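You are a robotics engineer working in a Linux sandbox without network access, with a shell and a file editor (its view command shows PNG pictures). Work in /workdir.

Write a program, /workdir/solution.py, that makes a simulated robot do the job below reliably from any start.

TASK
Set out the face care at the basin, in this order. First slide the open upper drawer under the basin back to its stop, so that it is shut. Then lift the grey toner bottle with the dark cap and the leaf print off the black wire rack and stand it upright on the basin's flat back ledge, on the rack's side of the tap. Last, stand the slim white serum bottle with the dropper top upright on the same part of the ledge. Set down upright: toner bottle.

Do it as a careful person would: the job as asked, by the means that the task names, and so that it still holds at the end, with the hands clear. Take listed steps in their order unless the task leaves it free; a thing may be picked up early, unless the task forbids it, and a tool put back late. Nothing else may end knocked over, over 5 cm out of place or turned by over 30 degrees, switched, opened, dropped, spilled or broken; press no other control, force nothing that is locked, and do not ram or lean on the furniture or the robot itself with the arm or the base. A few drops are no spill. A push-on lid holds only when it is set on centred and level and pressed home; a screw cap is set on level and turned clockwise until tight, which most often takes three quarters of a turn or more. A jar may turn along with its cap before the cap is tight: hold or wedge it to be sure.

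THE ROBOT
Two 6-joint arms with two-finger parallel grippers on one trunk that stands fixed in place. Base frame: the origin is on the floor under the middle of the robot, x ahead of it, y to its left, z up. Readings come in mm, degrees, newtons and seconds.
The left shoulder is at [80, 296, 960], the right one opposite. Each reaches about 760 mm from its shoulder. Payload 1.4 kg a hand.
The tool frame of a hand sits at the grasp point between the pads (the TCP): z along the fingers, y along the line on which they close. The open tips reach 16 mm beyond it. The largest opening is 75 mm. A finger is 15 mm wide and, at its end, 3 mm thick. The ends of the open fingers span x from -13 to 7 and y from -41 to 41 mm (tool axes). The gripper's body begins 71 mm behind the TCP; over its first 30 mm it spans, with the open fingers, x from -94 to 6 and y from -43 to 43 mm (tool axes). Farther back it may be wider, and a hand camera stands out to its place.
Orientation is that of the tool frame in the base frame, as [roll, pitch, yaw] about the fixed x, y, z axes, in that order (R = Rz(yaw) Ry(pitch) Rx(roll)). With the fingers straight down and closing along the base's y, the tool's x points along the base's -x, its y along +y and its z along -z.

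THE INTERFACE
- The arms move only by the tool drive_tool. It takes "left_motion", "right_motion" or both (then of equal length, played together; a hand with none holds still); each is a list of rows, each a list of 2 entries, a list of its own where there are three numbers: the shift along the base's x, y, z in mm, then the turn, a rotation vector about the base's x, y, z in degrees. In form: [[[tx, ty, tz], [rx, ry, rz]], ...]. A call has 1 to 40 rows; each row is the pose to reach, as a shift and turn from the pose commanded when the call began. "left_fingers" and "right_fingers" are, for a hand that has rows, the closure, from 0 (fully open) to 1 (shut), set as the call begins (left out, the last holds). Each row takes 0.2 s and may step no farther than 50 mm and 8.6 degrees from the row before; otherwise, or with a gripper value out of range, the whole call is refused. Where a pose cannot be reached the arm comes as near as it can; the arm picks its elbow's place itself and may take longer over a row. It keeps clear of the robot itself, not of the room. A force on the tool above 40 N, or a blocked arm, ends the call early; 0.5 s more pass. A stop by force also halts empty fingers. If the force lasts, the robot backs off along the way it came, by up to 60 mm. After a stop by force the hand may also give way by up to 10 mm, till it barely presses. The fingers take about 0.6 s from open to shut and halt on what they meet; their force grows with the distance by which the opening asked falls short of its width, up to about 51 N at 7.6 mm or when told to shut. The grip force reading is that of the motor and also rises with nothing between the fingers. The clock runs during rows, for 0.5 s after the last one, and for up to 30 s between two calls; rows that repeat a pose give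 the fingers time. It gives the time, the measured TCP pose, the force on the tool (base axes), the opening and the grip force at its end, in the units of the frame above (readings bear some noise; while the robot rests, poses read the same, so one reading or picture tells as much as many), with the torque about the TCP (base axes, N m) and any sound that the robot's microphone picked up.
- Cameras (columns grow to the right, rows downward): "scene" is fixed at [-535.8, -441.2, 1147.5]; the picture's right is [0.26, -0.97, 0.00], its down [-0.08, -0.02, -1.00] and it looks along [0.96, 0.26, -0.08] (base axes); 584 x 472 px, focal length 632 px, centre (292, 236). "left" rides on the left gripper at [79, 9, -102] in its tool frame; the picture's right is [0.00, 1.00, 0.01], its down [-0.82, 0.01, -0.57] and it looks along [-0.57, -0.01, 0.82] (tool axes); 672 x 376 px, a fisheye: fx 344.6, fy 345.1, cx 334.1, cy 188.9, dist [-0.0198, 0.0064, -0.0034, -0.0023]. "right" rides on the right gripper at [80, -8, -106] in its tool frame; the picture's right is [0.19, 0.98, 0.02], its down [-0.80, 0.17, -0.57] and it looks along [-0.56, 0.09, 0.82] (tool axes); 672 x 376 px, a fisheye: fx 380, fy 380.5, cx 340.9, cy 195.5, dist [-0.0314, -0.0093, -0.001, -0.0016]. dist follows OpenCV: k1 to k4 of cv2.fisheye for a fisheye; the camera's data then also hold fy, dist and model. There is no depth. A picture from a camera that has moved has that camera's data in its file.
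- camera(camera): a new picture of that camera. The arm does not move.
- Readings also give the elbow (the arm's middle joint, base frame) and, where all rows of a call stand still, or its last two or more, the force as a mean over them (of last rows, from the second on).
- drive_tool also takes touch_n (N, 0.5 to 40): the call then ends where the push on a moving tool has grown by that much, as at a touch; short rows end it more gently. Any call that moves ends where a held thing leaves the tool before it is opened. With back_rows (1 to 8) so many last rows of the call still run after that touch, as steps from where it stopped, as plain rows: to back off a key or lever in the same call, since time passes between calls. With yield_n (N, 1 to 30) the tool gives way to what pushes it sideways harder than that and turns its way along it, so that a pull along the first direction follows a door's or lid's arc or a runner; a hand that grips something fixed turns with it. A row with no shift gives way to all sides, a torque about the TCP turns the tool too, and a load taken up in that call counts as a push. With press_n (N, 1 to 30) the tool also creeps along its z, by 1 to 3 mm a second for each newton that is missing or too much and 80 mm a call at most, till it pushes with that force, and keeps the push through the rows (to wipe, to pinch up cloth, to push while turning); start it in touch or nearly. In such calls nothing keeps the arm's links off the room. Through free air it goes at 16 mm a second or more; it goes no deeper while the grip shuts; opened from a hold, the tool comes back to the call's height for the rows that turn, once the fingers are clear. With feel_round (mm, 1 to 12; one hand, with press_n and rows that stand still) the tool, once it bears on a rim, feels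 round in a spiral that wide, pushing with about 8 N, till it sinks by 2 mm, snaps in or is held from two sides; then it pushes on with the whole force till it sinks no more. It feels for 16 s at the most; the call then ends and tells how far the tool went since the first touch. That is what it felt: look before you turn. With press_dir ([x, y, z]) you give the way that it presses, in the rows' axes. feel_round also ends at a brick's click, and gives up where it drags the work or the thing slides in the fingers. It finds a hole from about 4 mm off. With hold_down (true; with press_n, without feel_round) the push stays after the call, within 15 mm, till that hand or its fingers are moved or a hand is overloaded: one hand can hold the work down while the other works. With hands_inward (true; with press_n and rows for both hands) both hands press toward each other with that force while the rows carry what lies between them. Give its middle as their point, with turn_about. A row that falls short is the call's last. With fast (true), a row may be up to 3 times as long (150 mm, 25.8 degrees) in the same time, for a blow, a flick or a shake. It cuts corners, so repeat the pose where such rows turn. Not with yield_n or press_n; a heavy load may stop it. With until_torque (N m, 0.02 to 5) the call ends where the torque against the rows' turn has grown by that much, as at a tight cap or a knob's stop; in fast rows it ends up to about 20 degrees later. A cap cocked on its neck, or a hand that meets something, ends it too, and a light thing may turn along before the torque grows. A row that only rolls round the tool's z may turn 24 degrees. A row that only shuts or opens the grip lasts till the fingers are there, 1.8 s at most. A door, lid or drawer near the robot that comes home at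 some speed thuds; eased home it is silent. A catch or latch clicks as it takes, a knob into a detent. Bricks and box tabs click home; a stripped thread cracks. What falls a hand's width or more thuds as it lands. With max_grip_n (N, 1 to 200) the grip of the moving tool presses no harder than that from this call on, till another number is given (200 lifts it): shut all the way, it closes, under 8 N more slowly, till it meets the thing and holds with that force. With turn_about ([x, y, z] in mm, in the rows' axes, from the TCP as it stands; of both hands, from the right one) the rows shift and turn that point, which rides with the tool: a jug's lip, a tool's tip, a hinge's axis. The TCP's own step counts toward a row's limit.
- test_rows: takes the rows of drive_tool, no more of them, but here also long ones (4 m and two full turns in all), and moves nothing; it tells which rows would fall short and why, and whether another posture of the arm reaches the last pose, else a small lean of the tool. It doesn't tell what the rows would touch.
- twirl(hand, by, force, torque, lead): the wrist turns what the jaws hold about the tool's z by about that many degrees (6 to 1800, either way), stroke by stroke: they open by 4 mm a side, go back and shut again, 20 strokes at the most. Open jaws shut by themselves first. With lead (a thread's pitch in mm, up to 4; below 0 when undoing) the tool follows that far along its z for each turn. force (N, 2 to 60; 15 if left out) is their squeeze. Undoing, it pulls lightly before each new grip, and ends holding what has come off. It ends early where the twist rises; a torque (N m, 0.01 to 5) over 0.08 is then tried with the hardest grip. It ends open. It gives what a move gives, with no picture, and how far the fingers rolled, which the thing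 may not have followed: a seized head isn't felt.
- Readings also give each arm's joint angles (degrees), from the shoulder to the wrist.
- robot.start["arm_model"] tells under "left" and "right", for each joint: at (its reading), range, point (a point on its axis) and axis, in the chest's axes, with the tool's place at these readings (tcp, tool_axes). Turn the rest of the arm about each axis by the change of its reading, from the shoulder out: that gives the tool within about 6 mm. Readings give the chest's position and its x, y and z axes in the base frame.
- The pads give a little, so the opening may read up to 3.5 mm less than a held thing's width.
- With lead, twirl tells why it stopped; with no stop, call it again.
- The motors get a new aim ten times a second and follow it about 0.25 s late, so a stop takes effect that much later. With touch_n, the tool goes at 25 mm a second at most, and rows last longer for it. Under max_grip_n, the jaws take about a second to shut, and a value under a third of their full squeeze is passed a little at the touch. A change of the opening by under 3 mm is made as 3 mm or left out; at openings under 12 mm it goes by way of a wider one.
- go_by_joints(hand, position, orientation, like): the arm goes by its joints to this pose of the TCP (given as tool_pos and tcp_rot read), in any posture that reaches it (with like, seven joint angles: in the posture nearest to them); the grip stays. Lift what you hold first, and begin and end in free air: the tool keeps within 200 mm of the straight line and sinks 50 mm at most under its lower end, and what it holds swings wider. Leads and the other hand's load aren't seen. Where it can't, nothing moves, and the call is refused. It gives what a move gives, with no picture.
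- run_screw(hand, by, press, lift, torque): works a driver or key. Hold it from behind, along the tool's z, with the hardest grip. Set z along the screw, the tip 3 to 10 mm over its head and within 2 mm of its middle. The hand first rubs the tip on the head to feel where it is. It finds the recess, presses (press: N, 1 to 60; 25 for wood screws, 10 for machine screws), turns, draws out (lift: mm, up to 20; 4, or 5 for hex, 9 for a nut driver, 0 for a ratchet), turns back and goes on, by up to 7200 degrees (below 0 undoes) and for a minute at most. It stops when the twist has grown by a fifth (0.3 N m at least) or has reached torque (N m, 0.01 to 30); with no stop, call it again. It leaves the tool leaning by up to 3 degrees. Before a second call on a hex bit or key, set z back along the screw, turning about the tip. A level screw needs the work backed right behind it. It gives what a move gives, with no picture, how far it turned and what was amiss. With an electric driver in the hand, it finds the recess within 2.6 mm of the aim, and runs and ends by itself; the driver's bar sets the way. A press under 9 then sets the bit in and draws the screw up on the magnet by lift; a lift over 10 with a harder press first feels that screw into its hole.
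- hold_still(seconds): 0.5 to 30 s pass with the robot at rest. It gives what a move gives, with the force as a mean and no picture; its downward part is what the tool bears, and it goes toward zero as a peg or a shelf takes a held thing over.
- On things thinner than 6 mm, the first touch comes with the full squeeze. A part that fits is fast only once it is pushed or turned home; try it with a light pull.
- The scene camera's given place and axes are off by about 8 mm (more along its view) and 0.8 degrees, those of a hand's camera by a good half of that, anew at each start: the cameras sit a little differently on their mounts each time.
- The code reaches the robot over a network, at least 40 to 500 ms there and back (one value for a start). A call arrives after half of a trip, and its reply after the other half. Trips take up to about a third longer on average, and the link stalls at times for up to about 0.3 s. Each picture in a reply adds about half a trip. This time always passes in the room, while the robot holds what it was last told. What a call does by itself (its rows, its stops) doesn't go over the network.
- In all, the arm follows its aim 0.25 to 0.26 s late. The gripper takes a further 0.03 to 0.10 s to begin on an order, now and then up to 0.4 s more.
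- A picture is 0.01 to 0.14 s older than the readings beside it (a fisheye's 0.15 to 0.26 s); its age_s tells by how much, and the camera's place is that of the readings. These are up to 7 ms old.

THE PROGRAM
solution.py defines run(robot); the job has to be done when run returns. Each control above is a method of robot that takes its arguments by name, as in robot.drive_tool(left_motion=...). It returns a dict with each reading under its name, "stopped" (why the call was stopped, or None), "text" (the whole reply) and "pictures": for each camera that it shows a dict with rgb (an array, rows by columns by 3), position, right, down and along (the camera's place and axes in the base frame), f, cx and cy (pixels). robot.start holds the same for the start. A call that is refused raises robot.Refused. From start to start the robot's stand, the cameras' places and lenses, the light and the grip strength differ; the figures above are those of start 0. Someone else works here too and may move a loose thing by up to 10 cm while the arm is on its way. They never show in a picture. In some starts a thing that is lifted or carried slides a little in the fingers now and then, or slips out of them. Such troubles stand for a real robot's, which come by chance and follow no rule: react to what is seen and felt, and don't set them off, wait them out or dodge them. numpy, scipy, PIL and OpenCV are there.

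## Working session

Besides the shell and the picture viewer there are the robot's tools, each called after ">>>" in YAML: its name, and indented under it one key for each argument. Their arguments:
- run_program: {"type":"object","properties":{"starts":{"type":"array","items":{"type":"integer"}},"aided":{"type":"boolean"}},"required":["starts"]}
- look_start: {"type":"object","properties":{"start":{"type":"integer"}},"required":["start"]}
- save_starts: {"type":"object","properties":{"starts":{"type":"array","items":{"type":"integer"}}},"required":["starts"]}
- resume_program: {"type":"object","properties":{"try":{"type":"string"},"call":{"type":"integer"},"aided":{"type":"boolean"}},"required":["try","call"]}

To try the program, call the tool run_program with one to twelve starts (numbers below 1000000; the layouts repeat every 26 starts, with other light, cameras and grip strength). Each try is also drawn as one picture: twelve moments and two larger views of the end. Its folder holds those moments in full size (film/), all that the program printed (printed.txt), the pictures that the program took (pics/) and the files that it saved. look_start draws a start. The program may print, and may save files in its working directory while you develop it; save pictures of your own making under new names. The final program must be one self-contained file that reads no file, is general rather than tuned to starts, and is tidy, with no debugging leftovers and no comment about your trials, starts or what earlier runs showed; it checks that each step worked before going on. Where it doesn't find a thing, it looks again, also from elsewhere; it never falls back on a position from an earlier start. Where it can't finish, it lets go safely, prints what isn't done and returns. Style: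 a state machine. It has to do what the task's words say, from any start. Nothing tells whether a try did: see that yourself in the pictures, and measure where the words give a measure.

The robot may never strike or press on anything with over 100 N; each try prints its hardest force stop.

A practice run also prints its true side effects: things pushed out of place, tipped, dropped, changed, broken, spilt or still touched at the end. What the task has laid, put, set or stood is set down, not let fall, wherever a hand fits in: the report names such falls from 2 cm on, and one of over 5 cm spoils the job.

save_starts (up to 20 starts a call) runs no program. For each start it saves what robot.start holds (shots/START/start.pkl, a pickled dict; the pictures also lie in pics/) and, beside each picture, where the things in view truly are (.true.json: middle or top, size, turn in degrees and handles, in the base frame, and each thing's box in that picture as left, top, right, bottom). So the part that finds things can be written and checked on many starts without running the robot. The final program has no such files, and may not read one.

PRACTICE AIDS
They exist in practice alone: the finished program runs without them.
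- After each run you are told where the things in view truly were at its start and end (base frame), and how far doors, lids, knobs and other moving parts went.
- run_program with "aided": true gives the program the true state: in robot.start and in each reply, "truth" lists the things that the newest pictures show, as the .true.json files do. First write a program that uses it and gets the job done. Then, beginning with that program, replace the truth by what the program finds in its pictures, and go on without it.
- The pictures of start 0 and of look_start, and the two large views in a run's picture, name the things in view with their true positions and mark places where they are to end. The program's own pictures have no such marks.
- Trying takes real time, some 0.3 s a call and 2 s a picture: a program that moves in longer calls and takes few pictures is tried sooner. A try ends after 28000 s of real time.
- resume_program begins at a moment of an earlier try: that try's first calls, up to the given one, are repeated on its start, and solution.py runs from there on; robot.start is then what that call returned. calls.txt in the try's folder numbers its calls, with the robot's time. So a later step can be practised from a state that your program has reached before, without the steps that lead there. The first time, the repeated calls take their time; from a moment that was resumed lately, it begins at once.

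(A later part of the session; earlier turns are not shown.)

```bash
cd /workdir/dev && wc -l parts/*.py && cat parts/p1.py parts/p2.py
```

```text
  376 parts/p1.py
  223 parts/p2.py
  354 parts/p3.py
  277 parts/p4.py
  268 parts/p5.py
 1498 total
"""Shut the drawer, then stand the toner and the serum on the basin's back ledge.

A state machine (Job) does the steps and checks each of them. It works in the room frame: the origin
is the middle of the ledge on the rack's side of the tap, x runs right along the wall, y points into
the wall and z up (mm, degrees). Where that frame lies, how far the arms' readings are off, how far
the drawer is out and where the bottles stand is all fitted to the pictures as the work goes on.
"""
from collections import namedtuple
from contextlib import contextmanager
from functools import cached_property

import cv2
import numpy as np
from numpy.linalg import inv, norm
from scipy.spatial.transform import Rotation

X, Y, Z = np.eye(3)
NOTHING = np.zeros((0, 7))


class Setback(Exception):
    """A step did not work out."""


# ------------------------------------------------------------------------------------ geometry

def frame(rotation=np.eye(3), place=np.zeros(3)):
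    """Homogeneous poses. Like most of the geometry here, it takes whole arrays of them."""
    pose = np.zeros(np.broadcast_shapes(np.shape(rotation)[:-2], np.shape(place)[:-1]) + (4, 4))
    pose[..., :3, :3], pose[..., :3, 3], pose[..., 3, 3] = rotation, place, 1
    return pose


def vector(*parts):
    return np.stack(np.broadcast_arrays(*parts), -1).astype(float)


def shift(x=0, y=0, z=0):
    return frame(place=vector(x, y, z))


def turn(axis, degrees):
    j, k = {"x": (1, 2), "y": (2, 0), "z": (0, 1)}[axis]
    cos, sin = np.cos(np.radians(degrees)), np.sin(np.radians(degrees))
    pose = shift(np.zeros(np.shape(degrees)))
    pose[..., j, j], pose[..., j, k], pose[..., k, j], pose[..., k, k] = cos, -sin, sin, cos
    return pose


def nudge(twist):
    """The pose made of a shift and a rotation vector."""
    return frame(Rotation.from_rotvec(twist[..., 3:], degrees=True).as_matrix(), twist[..., :3])


def twist_of(pose):
    return np.r_[pose[:3, 3], Rotation.from_matrix(pose[:3, :3]).as_rotvec(degrees=True)]


def aim(place, heading, pitch, roll=0):
    """A tool pose whose fingers point along heading and down by pitch; unrolled, the camera hangs below."""
    return frame(place=place) @ turn("z", heading) @ turn("y", 90 + pitch) @ turn("z", roll)


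def into(pose, points):
    return (points - pose[..., None, :3, 3]) @ pose[..., :3, :3]


def out_of(pose, points):
    return points @ pose[..., :3, :3].swapaxes(-1, -2) + pose[..., None, :3, 3]


def unit(v):
    return v / (norm(v, axis=-1, keepdims=True) + 1e-9)


def angle(y, x):
    return np.degrees(np.arctan2(y, x))


def heading_of(way):
    return angle(way[1], way[0])


def grid(*axes):
    return [a.ravel() for a in np.meshgrid(*axes, indexing="ij")]


def between(a, b, step):
    """Poses on the straight way from a to b, at most step mm and a third as many degrees apart."""
    twist = twist_of(inv(a) @ b)
    count = int(max(norm(twist[:3]), 3 * norm(twist[3:])) / step) + 1
    return a @ nudge(np.outer(np.arange(1, count + 1) / count, twist))


def segment(a, b, width=0, light=(0, 0, 0), step=8):
    """Samples of an edge: place, direction, the lighter side of a step, the width of a dark line."""
    a, b = np.array(a, float), np.array(b, float)
    count = max(2, int(norm(b - a) / step))
    places = a + np.outer((np.arange(count) + .5) / count, b - a)
    return np.c_[places, np.tile(np.r_[unit(b - a), light, width], (count, 1))]


def gaps(balls, solids):
    """Distances of balls (x, y, z, r) from the nearest of the upright solids (x0, x1, y0, y1, z0, z1, rounding)."""
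    def corner(a, b):
        return np.where((a > 0) & (b > 0), np.sqrt(a * a + b * b), np.maximum(a, b))

    x0, x1, y0, y1, z0, z1, rounding = np.float32(solids.T[..., None])
    flat, parts = np.float32(balls).reshape(-1, 4).T.copy(), []
    for x, y, z, r in np.array_split(flat, flat.size * len(solids) // 200000 + 1, axis=1):
        aside = corner(np.maximum(x0 - x, x - x1), np.maximum(y0 - y, y - y1)) - rounding
        parts.append(corner(aside, np.maximum(z0 - z, z - z1)).min(0, initial=999) - r)
    return np.concatenate(parts).reshape(balls.shape[:-1])


def sight_gaps(places, eye, solids):
    """How widely the lines of sight pass the solids that stand just before the places."""
    rays = places[:, None] + unit(eye - places)[:, None] * np.arange(8, 130, 6)[:, None]
    return gaps(np.insert(rays, 3, 0, -1), solids).min(1)


def hits(origins, ways, solids):
    """How far each ray goes, in lengths of its way, till it meets each solid's box."""
    ends = (np.float32(solids[:, :6]).reshape(-1, 3, 2).T - np.float32(origins)[..., None, :, None]) \
        / np.float32(ways + 1e-9)[..., None, :, None]
    near, far = ends.min(-3).max(-2), ends.max(-3).min(-2)
    return np.where((near < far) & (near > 0), near, np.inf)


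def carried(pose, balls):
    balls = np.float32(balls)
    places = out_of(np.float32(pose), balls[..., :3])
    return np.concatenate([places, np.broadcast_to(balls[..., 3:], places.shape[:-1] + (1,))], -1)


# ----------------------------------------------------------------------------------- the robot

SIDES = {"right": 1, "left": -1}
FULL_GAP, SELF_MARGIN = 75, 8
JOINT_LOW = np.array([-148, -88, 24, -88, 8, -118])
JOINT_HIGH = np.array([173, 118, 175, 88, 172, 118])
JOINT_SPARE = np.array([1.5, 1.5, 5, 1.5, 1.5, 1.5])
JOINT_FRICTION = np.array([.21, .6, .45, .33, .33, .28])
JOINT_GIVE = np.array([0, .046, .046, .35, .55, 0])
TRUNK = np.array([(-60, 175, -415, 415, 830, 893, 0), (0, 0, 0, 0, 0, 830, 90),
                  (-25, -25, 0, 0, 890, 1700, 40)])
LINK_BALLS = (np.array([(0, 0, 0, 55), (0, 0, 70, 45), (0, 0, 135, 42), (0, 0, 200, 42)]),
              np.array([(0, 0, 0, 50), (-60, 0, 70, 35), (-60, 0, 130, 35), (-60, 0, 190, 35)]),
              np.array([(0, 0, 0, 38), (-58, 0, 74, 36)]),
              np.array([(-44, 0, -160, 36), (-44, 0, -110, 32), (-70, 22, -78, 26), (-70, -22, -78, 26),
                        (-14, 24, -76, 24), (-14, -24, -76, 24), (20, 0, -120, 10), (50, 0, -120, 10)]))


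def links(joints, side):
    """Upper arm, forearm, wrist and tool in the base frame."""
    q = np.moveaxis(joints, -1, 0)
    upper = shift(60, -300 * side, 960) @ turn("z", side * q[0]) @ shift(20) @ turn("y", q[1])
    fore = upper @ shift(z=264) @ turn("y", q[2])
    wrist = fore @ shift(-60, 0, 245) @ turn("y", q[3])
    tool = wrist @ shift(z=74) @ turn("x", side * (q[4] - 90)) @ turn("z", side * q[5]) @ shift(44, 0, 166.3)
    return upper, fore, wrist, tool


def joints_for(tool, side):
    """Inverse kinematics. A pose that is out of reach gives joints beyond their range."""
    x, y, z = np.moveaxis((tool @ (-44, 0, -166.3, 1))[..., :3] - (60, -300 * side, 960), -1, 0)
    swing = angle(y, x)
    r = turn("z", -swing) @ tool
    lean = angle(r[..., 0, 2], r[..., 2, 2]) % 360
    out, up = np.hypot(x, y) - 20 - 74 * np.sin(np.radians(lean)), z - 74 * np.cos(np.radians(lean))
    upper, fore = 264, np.hypot(245, 60)
    cos = (out ** 2 + up ** 2 - upper ** 2 - fore ** 2) / (2 * upper * fore)
    bend = np.arccos(np.clip(cos, -1, 1))
    shoulder = angle(out, up) - angle(fore * np.sin(bend), upper + fore * np.cos(bend))
    elbow = np.degrees(bend) + angle(60, 245) - 50 * np.maximum(cos - 1, 0)
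    splay = angle(-r[..., 1, 2], np.hypot(r[..., 1, 0], r[..., 1, 1]))
    return vector(side * swing, shoulder, elbow, lean - shoulder - elbow, 90 + side * splay,
                  side * angle(r[..., 1, 0], r[..., 1, 1]))


def levers(joints, side):
    """How far, along each axis of the base, the tool moves for a degree of each joint."""
    joints = joints[..., None, :]
    return (links(joints + np.eye(6), side)[3] - links(joints, side)[3])[..., :3, 3]


def joint_room(joints):
    return np.minimum(joints - JOINT_LOW, JOINT_HIGH - joints).min(-1)


def finger_balls(gap):
    one = np.array([(4, 1.5, 14, 2), (-6, 1.5, 14, 2), (4, 2.3, 7, 2.5), (-10, 2, 7, 2), (4, 2.8, 0, 3),
                    (-16, 2, 0, 2), (3, 3.5, -8, 3.7), (-22, 3, -8, 2.5), (3, 4.7, -16, 4.8),
                    (-28, 3.5, -16, 3), (2, 6.3, -26, 6.4), (-36, 5, -26, 4), (1, 8.4, -38, 8.5),
                    (-46, 7, -38, 6), (-2, 12, -54, 12), (-56, 10, -54, 10)])
    one[:, 1] += gap / 2
    return np.vstack([one, one * (1, -1, 1, 1)])


def finger_edges(gap):
    """The fingers' outline as the hand's camera sees it, in the tool frame."""
    parts = [segment((10.4, 16 - gap / 2, -64.9), (10.4, 30 - gap / 2, -64.9), light=Z, step=2)]
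    for side in (1, -1):
        for a, b, light in (((-11.4, -.1, 8), (-53.5, 2.5, -40), -Y), ((7.1, 3.9, 10), (7.2, 7, -8), Y),
                            ((7.9, 10.5, -20), (9.3, 19.8, -46), Y), ((7.1, 2.1, 15.7), (7.1, 3.3, 15.7), Z)):
            a, b, light = np.array([a + Y * gap / 2, b + Y * gap / 2, light]) * (1, side, 1)
            parts.append(segment(a, b, light=light, step=2))
    return np.vstack(parts)


def finger_shapes(gap):
    one = np.array([(-5, 0, 15), (5, 3, 15), (6, 10, -12), (7, 25, -48), (7, 26, -72), (-70, 0, -72)]) + Y * gap / 2
    return one, one * (1, -1, 1), np.array([(7, -60, -62), (7, 45, -62), (7, 45, -100), (7, -60, -100)])


# ------------------------------------------------------------------ the furniture and the bottles

WALL, SIDE_WALL = 68.5, -548.8
BASIN_HEIGHT, LEDGE = 850, (80, 45)
RACK_FLOOR, RACK_RAIL = 164, 190.5
DRAWER_FACE = -357
LIP_LEFT, LIP_RIGHT, LIP_FRONT, LIP_BACK, LIP_LOW, LIP_HIGH = -310, -9.2, -383.5, -340.5, -100.8, -85.1
FLOORS = ((48, 180, -10, 56, RACK_FLOOR), (-430, 92, -45, 56, 0), (45, 92, -360, -45, 0))
FURNITURE = np.array([
    (-2000, 2000, WALL, 500, -900, 1500, 0),       # wall
    (-1000, SIDE_WALL, -1500, 100, -900, 1500, 0),  # side wall
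    (-1000, -320, -1500, -500, -900, 1500, 0),     # door
    (-550, 215, 35, 200, 338, 800, 0),             # sill
    (-550, 215, 5, 200, 420, 800, 0),              # plants on the sill
    (-448, 102, -74, 100, -70, 0, 0),              # ledge
    (38, 102, -372, 0, -70, 0, 0),                 # right rim
    (-448, -280, -372, 0, -70, 0, 0),              # left rim
    (-448, 102, -372, -280, -70, 0, 0),            # front rim
    (-448, 102, -96, 0, -70, -14, 0),              # the bowl's slopes
    (16, 102, -372, 0, -70, -20, 0),
    (-15, 102, -372, 0, -70, -56, 0),
    (-445, 92, -345, 100, -900, -70, 0),           # vanity
    (-445, 92, -385, 100, -900, -300, 0),          # lower drawer
    (-175, -175, 2, 2, 0, 155, 26),                # tap
    (-190, -175, -110, 0, 45, 150, 20),            # spout and lever
    (33, 192, -26, -21, 160, RACK_RAIL, 0),        # rack's front
    (33, 39, -26, 70, 160, RACK_RAIL, 0),          # rack's left end
    (187, 192, -26, 70, 160, RACK_RAIL, 0),        # rack's right end
    (33, 192, -26, 70, 160, RACK_FLOOR, 0),        # rack's floor
    (243, 243, -40, -40, -200, 1200, 30),          # vine
    (130, 900, -380, 100, -900, -110, 0),          # trolley
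    (470, 900, -170, 100, -900, 100, 0),           # cistern
])


SURFACES = np.array([                              # large boxes and their colours
    (-2000, 2000, WALL, 500, -900, 1500, 140, 140, 140),
    (-1000, SIDE_WALL, -600, 100, -900, 1500, 140, 140, 140),
    (-1000, -480, -1200, -600, -900, 1500, 130, 90, 55),
    (-448, 102, -372, 100, -70, 0, 165, 165, 165),
    (-445, 92, -400, 100, -900, -70, 50, 53, 60),
    (-600, 1200, -2000, 100, -1000, -850, 45, 45, 45),
    (130, 950, -500, 100, -900, -150, 100, 100, 100),
])


def furniture_edges():
    parts = [segment((a, WALL, z), (b, WALL, z), 2)
             for a, b, z in ((-540, 1100, 54.8), (230, 1100, 354.5), (120, 420, -245.1))]
    parts += [segment((x, WALL, a), (x, WALL, b), 2) for x, a, b in
              ((-196.3, 65, 325), (404.1, 65, 345), (1004, 65, 345), (103.5, 5, 50), (-496.3, 0, 50),
               (SIDE_WALL, 0, 330))]
    parts += [segment((SIDE_WALL, a, z), (SIDE_WALL, -330, z), 2) for a, z in ((55, 54.8), (20, 354.5))]
    parts.append(segment((SIDE_WALL, -231.5, 65), (SIDE_WALL, -231.5, 345), 2))
    for z, width in ((187.7, 5), (163.1, 4)):
        parts.append(segment((48, -23.4, z), (177, -23.4, z), width))
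        parts += [segment((x, -11, z), (x, 50, z), width) for x in (35.8, 189.4)]
    parts += [segment((x, -22.8, 170), (x, -22.8, 183), 3.5) for x in 47.1 + 11.85 * np.arange(12)]
    parts += [segment((-447.7, -340, -.4), (-447.7, 40, -.4), light=X - Z),
              segment((-423, 64.3, -.4), (72, 64.3, -.4), light=-Y - Z),
              segment((97.8, -340, -70), (97.8, 40, -70), light=Z - X / 10),
              segment((-423, -367.9, -70), (72, -367.9, -70), light=Z + Y / 10)]
    return np.vstack(parts)


FURNITURE_EDGES = furniture_edges()


def drawer_edges(opening):
    """The outline of the drawer's white handle."""
    edges = np.vstack([
        segment((LIP_LEFT, LIP_FRONT, LIP_LOW), (LIP_RIGHT, LIP_FRONT, LIP_LOW), light=Z + Y / 10),
        segment((LIP_LEFT, LIP_BACK, LIP_HIGH), (LIP_RIGHT, LIP_BACK, LIP_HIGH), light=-Y - Z),
        segment((LIP_LEFT, LIP_FRONT, LIP_HIGH), (LIP_LEFT, LIP_BACK, LIP_HIGH), light=X, step=3),
        segment((LIP_RIGHT, LIP_FRONT, LIP_HIGH), (LIP_RIGHT, LIP_BACK, LIP_HIGH), light=-X, step=3)])
    edges[:, 1] -= opening
    return edges


def drawer_solids(opening):
    return np.array([(LIP_LEFT, LIP_RIGHT, LIP_FRONT - opening, 0, LIP_LOW, LIP_HIGH, 0),
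                     (-445, 92, DRAWER_FACE - opening, 0, -400, LIP_HIGH, 0)])


# A profile's rows hold height and radius, as shares of the whole, and the colour from there up.
# neck is the row at which the cap begins; weight is in newtons.
Kind = namedtuple("Kind", "radius height weight neck profile")
Sighting = namedtuple("Sighting", "likeness name foot height")
BLACK, COAL, SLATE, TILE = (25, 25, 25), (50, 50, 50), (45, 55, 66), (105, 105, 105)
GREY, WHITE, BLUE, PINK = (150, 150, 156), (195, 195, 195), (152, 168, 186), (190, 152, 152)
LOST_IN_SHADOW = (COAL, SLATE)
LIKE = .3
BOTTLES = {
    "micellar water": Kind(21.7, 167, 2, 4, np.array([
        (0, 1, *SLATE), (.39, 1, *BLUE), (.77, 1, *BLUE), (.83, .86, *BLUE), (.87, .57, *GREY), (1, .57, *TILE)])),
    "shampoo": Kind(14.6, 66, .4, 3, np.array([
        (0, 1, *PINK), (.66, 1, *PINK), (.78, .82, *PINK), (.85, .56, *WHITE), (1, .56, *TILE)])),
    "serum": Kind(13.1, 122, .45, 2, np.array([
        (0, 1, *WHITE), (.54, 1, *WHITE), (.607, .63, *BLACK), (.756, .63, *GREY), (.757, .38, *GREY),
        (.95, .42, *GREY), (1, .2, *TILE)])),
    "toner": Kind(20.1, 119, 1.1, 4, np.array([
        (0, 1, *GREY), (.69, 1, *GREY), (.75, .94, *GREY), (.79, .8, *GREY), (.825, .53, *COAL), (1, .53, *TILE)])),
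}


def tone(rgb):
    """Brightness and two hue components, on a scale where the strength of the light drops out."""
    return np.log(np.float32(rgb) + 25) @ np.float32([(1 / 3, 1.5, -1), (1 / 3, 0, 2), (1 / 3, -1.5, -1)])
< truncated lines 331-340 >
...ght, z1 * height, r0 * radius, r1 * radius
        slope, share = (r1 - r0) / (z1 - z0), (np.arange(count)[:, None] + 1.5) / (count + 2)
        grazing = np.arccos(np.clip((r0 + slope * (z - z0)) / np.hypot(x, y), -1, 1))
        for way in (toward - grazing, toward + grazing):
            out = vector(np.cos(way), np.sin(way), 0)
            places = out * (r0 + share * (r1 - r0)) + Z * (z0 + share * (z1 - z0))
            if tuple(colour) not in LOST_IN_SHADOW:
                parts.append((places, unit(Z + slope * out), out if dark else -out))
        if dark:
            for level, back, light in ((z0, False, -Z), (z1, z > z1, Z)):
                way = toward + np.pi * back + np.linspace(-.7, .7, 7)
                out = vector(np.cos(way), np.sin(way), 0)
                parts.append((out * r0 + Z * level, np.cross(Z, out), light))
    places, along, light = np.hstack([np.broadcast_arrays(*part) for part in parts])
    return np.c_[out_of(pose, places), along @ pose[:3, :3].T, light @ pose[:3, :3].T, np.zeros(len(places))]


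def bottle_contrasts(kind, span):
    """Pairs of points, span mm to either side of a bottle's borders, with the change of tone between them.

    A row holds the level as a share of the height, both points' offsets from there (x points at the
    viewer) and the direction of the change.
    """
    rows = []
    for (z0, r0, *colour), (z1, r1, *above) in zip(kind.profile, kind.profile[1:]):
        r0, r1, rise = r0 * kind.radius, r1 * kind.radius, (z1 - z0) * kind.height
        for z, r in np.linspace((z0, r0), (z1, r1), int(np.sqrt(2 * rise)) + 2)[1:-1]:
            if z * kind.height > RACK_RAIL - RACK_FLOOR and tuple(colour) not in LOST_IN_SHADOW:
                for side in (Y, -Y):
                    out = span * unit(side * rise + Z * (r0 - r1))
                    rows.append(np.r_[z, side * r - out, side * r + out, unit(tone(TILE) - tone(colour))])
        for way in np.linspace(-.8, .8, 8) if above != colour else ():
            rim = vector(np.cos(way), np.sin(way), 0) * r1
            over = rim * Y + Z * .7 * rim[0] if z1 == 1 else rim
            rows.append(np.r_[z1, rim - span * Z, over + span * Z, unit(tone(above) - tone(colour))])
    return np.array(rows)


def bottle_solids(kind, foot, radius, height):
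    x, y, z = foot
    return np.array([(x, x, y, y, z + a[0] * height, z + b[0] * height, radius * (a[1] + b[1]) / 2)
                     for a, b in zip(kind.profile, kind.profile[1:])])


# -------------------------------------------------------------------------------------- seeing

class View:
    """One picture, with the means to compare a model to it."""

    def __init__(self, picture):
        self.picture, self.f = picture, picture["f"]
        u, _, v = np.linalg.svd(np.transpose([picture[k] for k in ("right", "down", "along")]))
        self.given = frame(u @ v, picture["position"])
        self.pose = None
        rgb = np.float32(picture["rgb"])
        self.grey = np.log(rgb.mean(2) + 12)
        self.tones = tone(cv2.GaussianBlur(rgb, (0, 0), 1))
        self.free = np.pad(np.ones(np.subtract(self.grey.shape, 8), np.uint8), 4)
        self.reach = self.maps = None

    def pixel(self, points):
        p, (x, y, z) = self.picture, np.moveaxis(points, -1, 0)
        if "dist" in p:
            r = np.sqrt(x * x + y * y) + 1e-6
            theta, k = np.arctan2(r, z), p["dist"]
            t = np.minimum(theta, 1.25) ** 2
            scale = theta * (1 + t * (k[0] + t * (k[1] + t * (k[2] + t * k[3])))) / r
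        else:
            scale = 1 / np.maximum(z, .01)
        return np.stack([p["cx"] + self.f * scale * x, p["cy"] + p.get("fy", self.f) * scale * y], -1)

    def cells(self, uv):
        rows, columns = self.grey.shape
        return np.clip(uv[..., 1] + .5, 0, rows - 1).astype(int), np.clip(uv[..., 0] + .5, 0, columns - 1).astype(int)

    def shows(self, points):
        return self.free[self.cells(self.pixel(points))]

    def hide_shape(self, corners):
        outline = np.linspace(corners, np.roll(corners, -1, 0), 8, axis=1).reshape(-1, 3)
        outline = [self.pixel(outline).round().astype(np.int32)]
        cv2.fillPoly(self.free, outline, 0)
        cv2.polylines(self.free, outline, True, 0, 20)

    def hide_balls(self, balls):
        for ball in balls[balls[:, 2] > balls[:, 3]]:
            cv2.circle(self.free, self.pixel(ball[:3]).astype(int).tolist(), int(self.f * ball[3] / norm(ball[:3])), 0, -1)

    def detail(self, blur):
        """The fine pattern, with the shading taken out."""
        return np.tanh((cv2.GaussianBlur(self.grey, (0, 0), blur) - cv2.GaussianBlur(self.grey, (0, 0), 2.5 * blur)) / .06)

    @cached_property
    def distances(self):
        """Quarter pixels to the nearest dark line (12 directions) and step (24 directions)."""
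        rows, columns = np.mgrid[-8:9, -8:9]
        lines, steps = [], []
        for way in np.arange(12) * np.pi / 12:
            across, along = columns * np.cos(way) + rows * np.sin(way), rows * np.cos(way) - columns * np.sin(way)
            kernels = [np.exp(-(across - offset) ** 2 / .72 - along ** 2 / 18) for offset in (-5, -2, 0, 2, 5)]
            a, b, c, d, e = (cv2.filter2D(self.grey, -1, np.float32(k / k.sum())) for k in kernels)
            lines.append(np.maximum(np.minimum(b, d), np.minimum(a, e) - .25) - c)
            steps.append(d - b)
        least_line = np.maximum(.03, .7 * np.max(lines, 0))
        least_step = np.maximum(.1, .92 * cv2.dilate(np.abs(steps).max(0), np.ones((3, 3))))
        found = [line > least_line for line in lines] + [sign * step > least_step for sign in (1, -1) for step in steps]
        return [cv2.convertScaleAbs(cv2.distanceTransform(1 - f * self.free, cv2.DIST_L2, 3), alpha=4) for f in found]

    def nearness(self, reach):
        """Maps of how near (in percent) each kind of edge is, less what chance gives."""
        if reach != self.reach:
            self.reach, self.maps = reach, np.zeros((36, *self.grey.shape), np.int8)
            for layer, distance in zip(self.maps, self.distances):
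                near = np.maximum(0, 100 - np.float32(distance) * 25 / reach)
                layer[:] = np.rint(near - cv2.blur(near, (4 * reach + 21,) * 2)) * self.free
        return self.maps

    def score(self, edges, poses, reach):
        """How well the edges lie on the picture's for each of the camera poses."""
        places, along, light = np.split(np.float32(edges[:, :9]), 3, 1)
        maps, scores = self.nearness(reach), []
        for batch in np.array_split(np.float32(poses), len(poses) // 500 + 1):
            rays = places - batch[:, None, :3, 3]
            uv = self.pixel(rays @ batch[:, :3, :3])
            du, dv = np.moveaxis(self.pixel((rays + along) @ batch[:, :3, :3]) - uv, -1, 0)
            flipped = np.einsum("pek,ek->pe", rays, np.cross(along, light)) < 0
            way = np.rint(np.arctan2(du, -dv) * 12 / np.pi).astype(int)
            layer = np.where(edges[:, 9] > 0, way % 12, 12 + (way + 12 * flipped) % 24)
            broadside = np.sqrt((du * du + dv * dv) * np.einsum("pek,pek->pe", rays, rays)) / self.f
            scores.append((maps[(layer, *self.cells(uv))] * np.minimum(broadside, 1)).sum(1))
        return np.concatenate(scores) / 100

    def match(self, edges, pose, reach):
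        """Looks across each edge sample. Gives where it is found, its normal and a weight (0 if unseen)."""
        places, along, light, width = np.split(edges, (3, 6, 9), 1)
        rays = places - pose[:3, 3]
        scale = self.f / norm(rays, axis=1, keepdims=True)
        uv = self.pixel(into(pose, places))
        tangent = self.pixel(into(pose, places + along)) - uv
        usable = self.free[self.cells(uv)] * (norm(tangent / scale, axis=1) > .25)
        tangent = unit(tangent)
        normal = tangent[:, ::-1] * (-1, 1)
        offsets, half = np.arange(-reach, reach + .1, .5), width * scale / 2

        def profile(extra):
            at = uv[:, None] + (offsets + extra)[..., None] * normal[:, None]
            return np.mean([cv2.remap(self.grey, np.float32(at + k * tangent[:, None]), None, cv2.INTER_LINEAR,
                                      borderMode=cv2.BORDER_REPLICATE) for k in (-3, -1.5, 0, 1.5, 3)], 0)

        inner = np.maximum(half - 1.2, 0)
        a, b, c, d = profile(-half - 1.5), profile(-inner), profile(inner), profile(half + 1.5)
        line = np.minimum((a - b + d - c) / 2, 2 * np.minimum(a - b, d - c))
        step = (np.exp(d) - np.exp(a)) / (2 * np.exp(d).mean(1, keepdims=True))
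        response = np.where(width > 0, line, step * np.sign((rays * np.cross(along, light)).sum(1, keepdims=True)))
        peaks = (response[:, 1:-1] >= response[:, :-2]) & (response[:, 1:-1] > response[:, 2:])
        merit = peaks * (response * np.exp(-.5 * (offsets / reach) ** 2))[:, 1:-1]
        best = merit.argmax(1) + 1
        before, peak, after = (response[np.arange(len(best)), best + k] for k in (-1, 0, 1))
        offset = offsets[best] + np.clip((before - after) / np.minimum(before - 2 * peak + after, -1e-9), -1, 1) / 4
        return uv + offset[:, None] * normal, normal, usable * (merit.max(1) > .025) * np.clip(10 * peak, 0, 1)

    def resemblance(self, stands):
        """Correlation of the picture with a rough drawing of the room, for each pose of the robot in it."""
        across, down = grid(np.linspace(-1, 1, 13) * 320 / self.f, np.linspace(-1, 1, 9) * 200 / self.f)
        ways = vector(across, down, 1)
        ways = ways[self.shows(ways) & np.isinf(hits(self.given[:3, 3], ways @ self.given[:3, :3].T, TRUNK)).all(-1) > 0]
        poses = stands @ self.given
        met = hits(poses[:, None, :3, 3], ways @ poses[:, :3, :3].swapaxes(1, 2), SURFACES).argmin(-1)
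        seen, drawn = cv2.blur(self.tones, (25, 25))[self.cells(self.pixel(ways))], tone(SURFACES[:, 6:])[met]
        seen, drawn = (unit((t - t.mean(-2, keepdims=True)).reshape(-1, seen.size)) for t in (seen, drawn))
        return drawn @ seen[0]

    def contrast(self, kind, feet, heights, span, screens=NOTHING):
        """How well (-1 to 1) the colours suit that bottle on each of the feet, and the share of it in view."""
        level, inner, outer, change = np.split(bottle_contrasts(kind, span), (1, 4, 7), 1)
        eye = self.pose[:3, 3]
        facing = np.float32(inv(self.pose) @ frame(place=feet) @ turn("z", heading_of((eye - feet).T)))
        inner, outer = (out_of(facing, np.float32(np.multiply.outer(heights, level * Z) + offset))
                        for offset in (inner, outer))
        bare = sight_gaps(out_of(self.pose, outer[0]), eye, screens) > 0
        inner, outer = self.cells(self.pixel(inner)), self.cells(self.pixel(outer))
        seen = self.free[inner] * self.free[outer] * bare
        agreement = np.tanh(((self.tones[outer] - self.tones[inner]) * change).sum(-1) / .25)
        return (agreement * seen).sum(-1) / (seen.sum(-1) + 1), seen.mean(-1)

    def likeness(self, kind, foot, changes, screens=NOTHING):
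        """As contrast, but for small changes of x, y and height, and sharper, as the outline counts too."""
        eye = self.pose[:3, 3]
        edges = bottle_edges(kind, shift(*foot), kind.radius, kind.height, eye)
        places = edges[:, :3]
        edges = edges[(places[:, 2] > foot[2] + RACK_RAIL - RACK_FLOOR) & (sight_gaps(places, eye, screens) > 0)
                      & (self.shows(into(self.pose, places)) > 0)]
        outline = self.score(edges, frame(place=-changes) @ self.pose, 3) / (len(edges) + 1)
        colours, share = self.contrast(kind, foot + changes * (1, 1, 0), kind.height + changes[:, 2], 1, screens)
        return (colours + outline) / 2, share


class Belief:
    """A joint Gaussian estimate of named groups of unknowns."""

    def __init__(self):
        self.mean, self.cov, self.slots = np.zeros(0), np.zeros((0, 0)), {}
        self.random = np.random.default_rng(0)

    def __getitem__(self, name):
        return self.mean[self.slots[name]]

    def assume(self, name, mean, sigma):
        if name not in self.slots:
            self.slots[name] = len(self.mean) + np.arange(len(sigma))
            self.mean, self.cov = np.pad(self.mean, (0, len(sigma))), np.pad(self.cov, (0, len(sigma)))
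        self.loosen(name, sigma, keep=0)
        self.mean[self.slots[name]] = mean

    def loosen(self, name, sigma, keep=1.):
        i = self.slots[name]
        self.mean[i] *= keep
        self.cov[i] *= keep
        self.cov[:, i] *= keep
        self.cov[i, i] += np.square(sigma)

    def slopes(self, function, names):
        """The function's value and its derivatives by the named unknowns."""
        value = function()
        slopes = np.zeros((len(value), len(self.mean)))
        for i in np.concatenate([self.slots[name] for name in names]):
            self.mean[i] += .01
            slopes[:, i] = (function() - value) / .01
            self.mean[i] -= .01
        return value, slopes

    def align(self, view, camera, edges, names):
        """Moves the estimate, within its uncertainty, to where the edges roughly lie on the picture's."""
        pose = camera()
        _, slopes = self.slopes(lambda: twist_of(inv(pose) @ camera()), names)
        root = np.linalg.cholesky(slopes @ self.cov @ slopes.T + 1e-6 * np.eye(6))
        wide = norm(root[3:]) > 1
        best = np.zeros((1, 6))
        for spread, reach in zip((1, .5, .25, .12, .06), (12, 12, 6, 6, 3) if wide else (6, 3, 3)):
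            tries = self.random.choice(best, 2000 if wide else 600)
            tries = np.vstack([best, tries + spread * self.random.normal(size=tries.shape)])
            merit = view.score(edges, pose @ nudge(tries @ root.T), reach) - .3 * (tries ** 2).sum(1)
            best = tries[np.argsort(-merit)[:20]]
        self.mean += self.cov @ slopes.T @ np.linalg.solve(root.T, best[0])

    def absorb(self, view, camera, edges, names, least):
        """Fits camera() and edges() to the picture. Keeps the fit if at least so many samples agree."""
        prior, certainty = self.mean.copy(), inv(self.cov)
        self.align(view, camera, edges()[::2], names)
        for reach in (5, 3, 2, 2):
            found, normal, weight = view.match(edges(), camera(), reach)
            miss, slopes = self.slopes(
                lambda: ((view.pixel(into(camera(), edges()[:, :3])) - found) * normal).sum(1), names)
            for _ in range(5):
                trust = .5 * weight / (1 + (miss / (.4 * reach)) ** 2) ** 2
                sharpness = certainty + slopes.T @ (slopes * trust[:, None])
                change = -np.linalg.solve(sharpness, slopes.T @ (trust * miss) + certainty @ (self.mean - prior))
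                self.mean += change
                miss += slopes @ change
        agreeing = int(((weight > 0) & (np.abs(miss) < 1)).sum())
        if agreeing < least:
            self.mean = prior
            return 0
        self.cov = inv(sharpness)
        return agreeing
```

```bash
cd /workdir/dev && cat parts/p3.py
```

```text
# ------------------------------------------------------------------------ the arms and the room

class Arm:
    """Moves one arm along true joint angles, making up for its offsets, backlash, friction and load."""

    def __init__(self, world, name):
        self.world, self.belief, self.name, self.side = world, world.belief, name, SIDES[name]
        self.sent = self.reading()
        self.home = joints_for(self.sent, self.side)
        self.way, self.sag, self.bearing = np.zeros((3, 6))
        self.weight = 0
        self.window = View(world.robot.start["pictures"][name])
        self.bracket = inv(self.sent) @ self.window.given
        self.sightings = 0
        self.unknowns = [(name, part) for part in ("offset", "play", "backlash", "tool", "camera")]
        self.belief.assume((name, "offset"), 0, [1, 2, 2, 2, 2, 2])
        self.belief.assume((name, "play"), 0, [.15] * 6)
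        self.belief.assume((name, "backlash"), [.15, .06, .04, .05, .08, .1], [.06] * 6)
        self.belief.assume((name, "tool"), 0, [1, 1, 1, .3, .3, .3])
        self.belief.assume((name, "camera"), 0, [3, 3, 6, .5, .5, .5])
        self.hide_fingers(self.window)

    def feel(self, what):
        return np.array(self.world.readings[f"{self.name}_{what}"])

    @property
    def gap(self):
        return float(self.feel("finger_gap"))

    def reading(self):
        return frame(Rotation.from_euler("xyz", self.feel("tcp_rot"), degrees=True).as_matrix(), self.feel("tool_pos"))

    def error(self):
        offset, play, backlash = (self.belief[name] for name in self.unknowns[:3])
        return offset + play - backlash * self.way

    def joints(self):
        return joints_for(self.reading(), self.side) + self.error()

    def hand(self):
        """The tool's true pose in the room."""
        return inv(self.world.room()) @ links(self.joints(), self.side)[3] @ nudge(self.belief[self.name, "tool"])

    def mount(self):
        """The camera's true pose in the tool frame."""
        return inv(nudge(self.belief[self.name, "tool"])) @ self.bracket @ nudge(self.belief[self.name, "camera"])

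    def solve(self, poses):
        return joints_for(self.world.room() @ poses @ inv(nudge(self.belief[self.name, "tool"])), self.side)

    def hand_balls(self):
        return np.vstack([LINK_BALLS[3], carried(self.mount(), np.array([(0, 0, -13, 16)]))])

    def balls(self, joints, gap):
        """Links, camera and fingers as balls in the base frame."""
        shapes = LINK_BALLS[:3] + (np.vstack([self.hand_balls(), finger_balls(gap)]),)
        return np.concatenate([carried(pose, shape) for pose, shape in zip(links(joints, self.side), shapes)], -2)

    def hide_fingers(self, view):
        for shape in finger_shapes(self.gap):
            view.hide_shape(into(self.mount(), shape))

    def picture(self):
        """A new view. The first ones also tell, by the fingers, how the camera sits on the hand."""
        view = View(self.world.robot.camera(camera=self.name)["pictures"][self.name])
        if self.sightings < 2 and self.gap > 50:
            edges = finger_edges(self.gap)
            self.sightings += self.belief.absorb(view, self.mount, lambda: edges, self.unknowns[3:], 50) > 0
        self.hide_fingers(view)
        view.pose = self.hand() @ self.mount()
        return view

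    def send(self, poses, gap=None, **options):
        rows = np.concatenate([between(a, b, 24) for a, b in zip([self.sent, *poses], poses)])
        if gap is not None:
            options[self.name + "_fingers"] = float(np.clip(1 - gap / FULL_GAP, 0, 1))
        for first in range(0, len(rows), 40):
            batch = rows[first:first + 40]
            turns = Rotation.from_matrix(batch[:, :3, :3] @ self.sent[:3, :3].T).as_rotvec(degrees=True)
            options[self.name + "_motion"] = np.stack([batch[:, :3, 3] - self.sent[:3, 3], turns], 1).tolist()
            reply = self.world.readings = self.world.robot.drive_tool(**options)
            self.sent = batch[-1]
            if reply["stopped"] or "out of reach" in reply["text"]:
                self.sent, (self.sag, self.bearing) = self.reading(), np.zeros((2, 6))
                break
        if reply["stopped"]:
            raise Setback(f"the {self.name} arm was stopped: {reply['stopped']}")

    def set_gap(self, gap, **options):
        self.send([self.sent] * 4, gap, **options)

    def relax(self):
        """Stays where it is, without pressing or bearing anything."""
        self.weight, (self.sag, self.bearing) = 0, np.zeros((2, 6))
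        self.send([links(joints_for(self.reading(), self.side), self.side)[3]])

    def follow(self, path, gap=None, insist=.4):
        """Leads each joint by its friction and load. A share of what it then lacks is added to later moves."""
        start = at = self.joints()
        order, orders = joints_for(self.sent, self.side) - self.bearing, []
        for goal in path:
            going = np.abs(goal - at) > np.where((goal - at) * self.way > 0, .03, JOINT_FRICTION / 3)
            self.way, at = np.where(going, np.sign(goal - at), self.way), np.where(going, goal, at)
            friction = JOINT_FRICTION * np.interp(np.abs(goal - start), (1, 5), (.85, 1.1))
            order = np.where(going, goal - self.error() + self.sag + self.way * friction, order)
            self.bearing = JOINT_GIVE * self.weight * levers(goal, self.side)[:, 2]
            orders.append(np.clip(order + self.bearing, JOINT_LOW - JOINT_SPARE, JOINT_HIGH + JOINT_SPARE))
        self.send(links(np.array(orders), self.side)[3], gap)
        miss = twist_of(inv(links(at, self.side)[3]) @ links(self.joints(), self.side)[3])
        if insist and (norm(miss[:3]) > 45 or norm(miss[3:]) > 15):
            raise Setback(f"the {self.name} arm has not got where it was sent")
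        self.sag = np.clip(self.sag + insist * (at - self.joints()) * (orders[-1] == order + self.bearing), -5, 5)

    def glide(self, *poses, step=8, **options):
        """Moves the hand through the poses in straight lines."""
        path = self.solve(np.concatenate([between(a, b, step) for a, b in zip([self.hand(), *poses], poses)]))
        if joint_room(path).min() < -8:
            raise Setback("the way is out of reach")
        self.follow(path, **options)

    def settle(self, pose, tolerance=1.3):
        for _ in range(4):
            miss = twist_of(inv(pose) @ self.hand())
            if max(norm(miss[:3]), norm(miss[3:])) < tolerance:
                break
            self.glide(pose, step=5)


class World:
    """All that is known of the room and the robot."""

    def __init__(self, robot):
        self.robot, self.readings, self.belief = robot, robot.start, Belief()
        self.random = self.belief.random
        self.arms = [Arm(self, name) for name in SIDES]
        self.belief.assume("scene", 0, [7, 7, 12, .7, .7, .7])
        self.belief.assume("room", 0, [1000, 1000, 1000, 180])
        self.opening = None
        self.floors = {}
        self.looked = {arm: arm.home for arm in self.arms}

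    def room(self):
        """The room frame in the base frame."""
        *place, yaw = self.belief["room"]
        return shift(*place) @ turn("z", yaw)

    def bottle(self, name):
        """Foot, radius and height of a standing bottle."""
        x, y, radius, height = self.belief[name]
        return vector(x, y, self.floors[name]), radius, height

    def neighbours(self, name):
        return [other for other in BOTTLES if other != name and self.floors.get(other) == self.floors[name]]

    @contextmanager
    def supposing(self, name, foot):
        """Lets plans be made as if the bottle stood elsewhere."""
        known = self.belief.mean.copy()
        self.belief.mean[self.belief.slots[name][:2]] = foot[:2]
        yield
        self.belief.mean = known

    def other(self, arm):
        return self.arms[arm is self.arms[0]]

    def fixtures(self):
        return np.vstack([FURNITURE, drawer_solids(self.opening or 0)])

    def things(self, but=None):
        """The bottles as solids; while none is known, all the space over the rack."""
        if not self.floors:
            return np.array([(33, 192, -26, 70, RACK_FLOOR, 340, 0)])
        return np.vstack([NOTHING] + [bottle_solids(BOTTLES[name], *self.bottle(name))
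                                      for name in self.floors if name != but])

    def body(self, arm):
        """The trunk and the other arm as solids in the base frame."""
        other = self.other(arm)
        x, y, z, r = other.balls(other.joints(), other.gap).T
        return np.vstack([TRUNK, vector(x, x, y, y, z - r, z + r, r)[(r > 8) | (np.arange(len(r)) % 8 == 3)]])

    def clearances(self, arm, joints, gap, solids):
        """For each of the arm's balls, its distance from the solids and from the rest of the robot."""
        balls = arm.balls(joints, gap)[..., 2:, :]
        shoulder = (60, 60, -300 * arm.side, -300 * arm.side, 890, 980, 50)
        return np.minimum(gaps(carried(inv(self.room()), balls), solids),
                          gaps(balls, np.vstack([self.body(arm), shoulder])) - SELF_MARGIN)

    def scene_picture(self):
        view = View(self.robot.camera(camera="scene")["pictures"]["scene"])
        for arm in self.arms:
            view.hide_balls(carried(inv(view.given), arm.balls(arm.joints(), arm.gap)))
        return view

    def guess_room(self, views):
        """Tries all stands from which the rack can be reached, and assumes the one that suits the views.

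        All views tell by their large surfaces; the first one also tells by its edges.
        """
        view = views[0]
        x, y, heading = self.random.uniform((-450, -1150, -10), (900, -350, 220), (200000, 3)).T
        stands = shift(x, y, -BASIN_HEIGHT) @ turn("z", heading)
        shoulders = out_of(stands, np.array([(60, 300, 960), (60, -300, 960)]))
        stands = stands[(norm(shoulders - (60, 0, 200), axis=-1).min(1) < 850) & (shoulders[..., 1].max(1) < -150)]
        merit = view.score(FURNITURE_EDGES[::5], stands @ view.given, 16)
        best = np.argsort(-merit)[:3000]
        for kept, spread, reach in ((400, 1, 12), (200, .6, 12), (100, .5, 6), (50, .3, 6), (10, .2, 3)):
            merit = merit[best] + 20 * sum(each.resemblance(stands[best]) for each in views)
            twists = spread * self.random.normal(size=(12000, 6)) * (20, 20, 12, .7, .7, 3)
            twists[::12000 // kept] = 0
            stands = nudge(twists) @ np.repeat(stands[best[np.argsort(-merit)[:kept]]], 12000 // kept, 0)
            oddness = (stands[:, :2, 2] ** 2).sum(1) / .014 ** 2 + (stands[:, 2, 3] + BASIN_HEIGHT) ** 2 / 20 ** 2
            merit = view.score(FURNITURE_EDGES[::3], stands @ view.given, reach) - .5 * oddness
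            best = merit.reshape(kept, -1).argmax(1) + np.arange(kept) * (12000 // kept)
        room = inv(stands[merit.argmax()])
        self.belief.assume("room", [*room[:3, 3], heading_of(room[:, 0])], [30, 30, 20, 3])

    def study(self, view, arm=None, least=25):
        """Fits the furniture and the known bottles to a view; tells how many edge samples agree."""
        def camera():
            return arm.hand() @ arm.mount() if arm else inv(self.room()) @ view.given @ nudge(self.belief["scene"])

        def outline():
            parts = [FURNITURE_EDGES]
            for name in names:
                foot, radius, height = self.bottle(name)
                parts.append(bottle_edges(BOTTLES[name], shift(*foot), radius, height, eye))
            return np.vstack(parts)

        names = list(self.floors) if arm else []
        if arm:
            other = self.other(arm)
            view.hide_balls(carried(inv(self.room() @ camera()), other.balls(other.joints(), other.gap)))
            keep = .95 * np.exp(-norm(arm.joints() - self.looked[arm]) / 60)
            self.belief.loosen((arm.name, "play"), np.array([.12, .2, .2, .25, .15, .15]) * np.sqrt(1 - keep ** 2), keep)
            self.belief.loosen("room", [.3, .3, .3, .03])
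            self.looked[arm] = arm.joints()
        for name in names:
            self.belief.loosen(name, [.5, .5, .05, .2])
        eye = camera()[:3, 3]
        bare = sight_gaps(outline()[:, :3], eye, self.things()) > -2
        agreeing = self.belief.absorb(view, camera, lambda: outline()[bare],
                                      ["room", *(arm.unknowns if arm else ["scene"]), *names], least)
        view.pose = camera()
        return agreeing

    def drawer_opening(self, view):
        """How far the drawer is out, or None if the view doesn't show its handle."""
        openings = np.arange(-6., 290)
        merit = view.score(drawer_edges(0), shift(y=openings) @ view.pose, 3)
        return openings[merit.argmax()] if merit.max() > 15 else None

    def looks_like(self, name, view):
        """How much the view shows the bottle where it is believed to stand, and the share of it in view."""
        foot, radius, height = self.bottle(name)
        kind, changes = BOTTLES[name]._replace(radius=radius, height=height), self.random.normal(size=(400, 3))
        values, shares = view.likeness(kind, foot, changes * (1, 1.5, 1), self.things(but=name))
        return values.max(), shares.mean()

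    def sightings(self, name, views):
        """Searches all flat places for the standing bottle, and gives the likeliest few."""
        def jointly(ratings):
            values, shares = np.swapaxes(ratings, 0, 1)
            return (values * shares ** 2).sum(0) / np.maximum((shares ** 2).sum(0), .6 * len(views))

        kind = BOTTLES[name]
        feet = np.vstack([vector(*grid(np.arange(x0, x1, 3), np.arange(y0, y1, 5), [z]))
                          for x0, x1, y0, y1, z in FLOORS])
        rough = jointly([view.contrast(kind, feet, np.full(len(feet), kind.height), 4) for view in views])
        for _ in range(3):
            foot, best = feet[rough.argmax()], np.zeros((1, 3))
            rough[norm((feet - foot) / (10, 20, 1), axis=1) < 1] = -1
            for spread, count in (((5, 14, 3.5), 3000), ((1, 2, 1.5), 1000), ((.5, 1, .7), 300)):
                changes = self.random.choice(best, count) + spread * self.random.normal(size=(count, 3))
                bases = np.insert(foot + changes * (1, 1, 0) + Z * kind.radius, 3, kind.radius - 2, 1)
                merit = jointly([view.likeness(kind, foot, changes) for view in views])
                merit += gaps(bases, FURNITURE).clip(max=0) / 20
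                best = changes[np.argsort(5 * (changes[:, 2] / kind.height) ** 2 - merit)[:count // 100]]
            yield Sighting(merit.max(), name, foot + best[0] * (1, 1, 0), kind.height + best[0, 2])

    def survey(self, views, floor):
        """Forgets what stood on that floor, and looks in the views for all bottles whose place is unknown."""
        self.floors = {name: level for name, level in self.floors.items() if level != floor}
        found = [each for name in BOTTLES if name not in self.floors for each in self.sightings(name, views)]
        for likeness, name, foot, height in sorted(found, key=lambda each: -each.likeness):
            radius = BOTTLES[name].radius
            taken = self.floors and gaps(np.r_[foot + 30 * Z, radius], self.things()) < -8
            if likeness > LIKE and name not in self.floors and not taken:
                x, y, self.floors[name] = foot
                self.belief.assume(name, [x, y, radius, height], [2, 4, .6, 2.5])


class Load:
    """A bottle in the fingers. Its print and outline tell, in later pictures, how it slides in them."""

    def __init__(self, arm, grasp, views):
        self.arm, self.name, self.grasp, self.gap = arm, grasp.name, grasp, arm.gap
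        foot, radius, height = arm.world.bottle(self.name)
        self.origin = shift(*foot) @ turn("z", heading_of(arm.hand()[:, 2]))
        self.seat = inv(arm.hand()) @ self.origin @ shift(z=grasp.level)
        self.seat[1, 3] = 0
        self.slip, kind = np.zeros(6), BOTTLES[self.name]
        outline = bottle_edges(kind, np.eye(4), radius, height, (inv(self.grip()) @ arm.mount())[:3, 3])
        self.outline = outline[outline[:, 2] > kind.profile[1, 0] * height]
        level, way = arm.world.random.uniform((.15, -.8), (.95, .8), (1500, 2)).T
        girth = radius * np.interp(level, *kind.profile.T[:2])
        self.skin = np.float32(vector(-girth * np.cos(way), girth * np.sin(way), level * height))
        self.pattern = np.zeros(len(self.skin))
        for view in views:
            self.remember(view, self.origin)
        self.remember(arm.picture(), self.foot())

    def grip(self, slip=None):
        """The pose of the bottle's foot in the tool frame; its x points the way of the fingers."""
        return self.seat @ nudge(self.slip if slip is None else slip) @ shift(z=-self.grasp.level)

    def foot(self):
        return self.arm.hand() @ self.grip()

    def tool_at(self, feet):
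        return feet @ inv(self.grip())

    def reserve(self):
        """How much farther it can slide before the fingers lose it."""
        return self.grasp.reserve + self.slip[2]

    def remember(self, view, foot):
        """Adds what the view shows of the print; the nearer it is, the more it counts."""
        places, eye = out_of(foot, self.skin), view.pose[:3, 3]
        bare = sight_gaps(places, eye, np.vstack([FURNITURE, self.arm.world.things(but=self.name)])) > 3
        cells, scale = view.cells(view.pixel(into(view.pose, places))), view.f / norm(places.mean(0) - eye)
        self.pattern += scale * view.detail(.8 * scale)[cells] * view.free[cells] * bare

    def track(self, view):
        """Finds the slip. Fingers that have closed farther tell that it has gone past the reserve."""
        random, sigma, reserve = self.arm.world.random, np.array([1.5, .5, 6, 1, 2, 3]), self.grasp.reserve
        low, high = (-reserve, 4) if self.arm.gap > self.gap - 3 else (-reserve - 20, -reserve - 2)
        best = np.tile(self.slip, (17, 1))
        best[:, 2] = np.linspace(low, high, 17)
        for spread, blur, count in ((1, 3.5, 2000), (.5, 2.5, 800), (.25, 2.5, 500), (.1, 2.5, 300)):
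            slips = random.choice(best, count) + spread * sigma * random.normal(size=(count, 6))
            slips[:, 2] = slips[:, 2].clip(low, high)
            cameras = np.float32(inv(self.grip(slips)) @ self.arm.mount())
            cells = view.cells(view.pixel(into(cameras, self.skin)))
            seen = view.free[cells] * (self.pattern != 0)
            fit = (unit(view.detail(blur)[cells] * seen) * unit(self.pattern * seen)).sum(1)
            fit = fit * np.minimum(seen.sum(1) / 600, 1) + view.score(self.outline, cameras, 5) / len(self.outline)
            best = slips[np.argsort(.03 * np.minimum(((slips - self.slip) / sigma) ** 2, 3).sum(1) - fit)[:20]]
        if fit.max() > .4 or self.slip[2] > high:
            self.slip = best[0]
            self.remember(view, self.foot())
        return fit.max()
```

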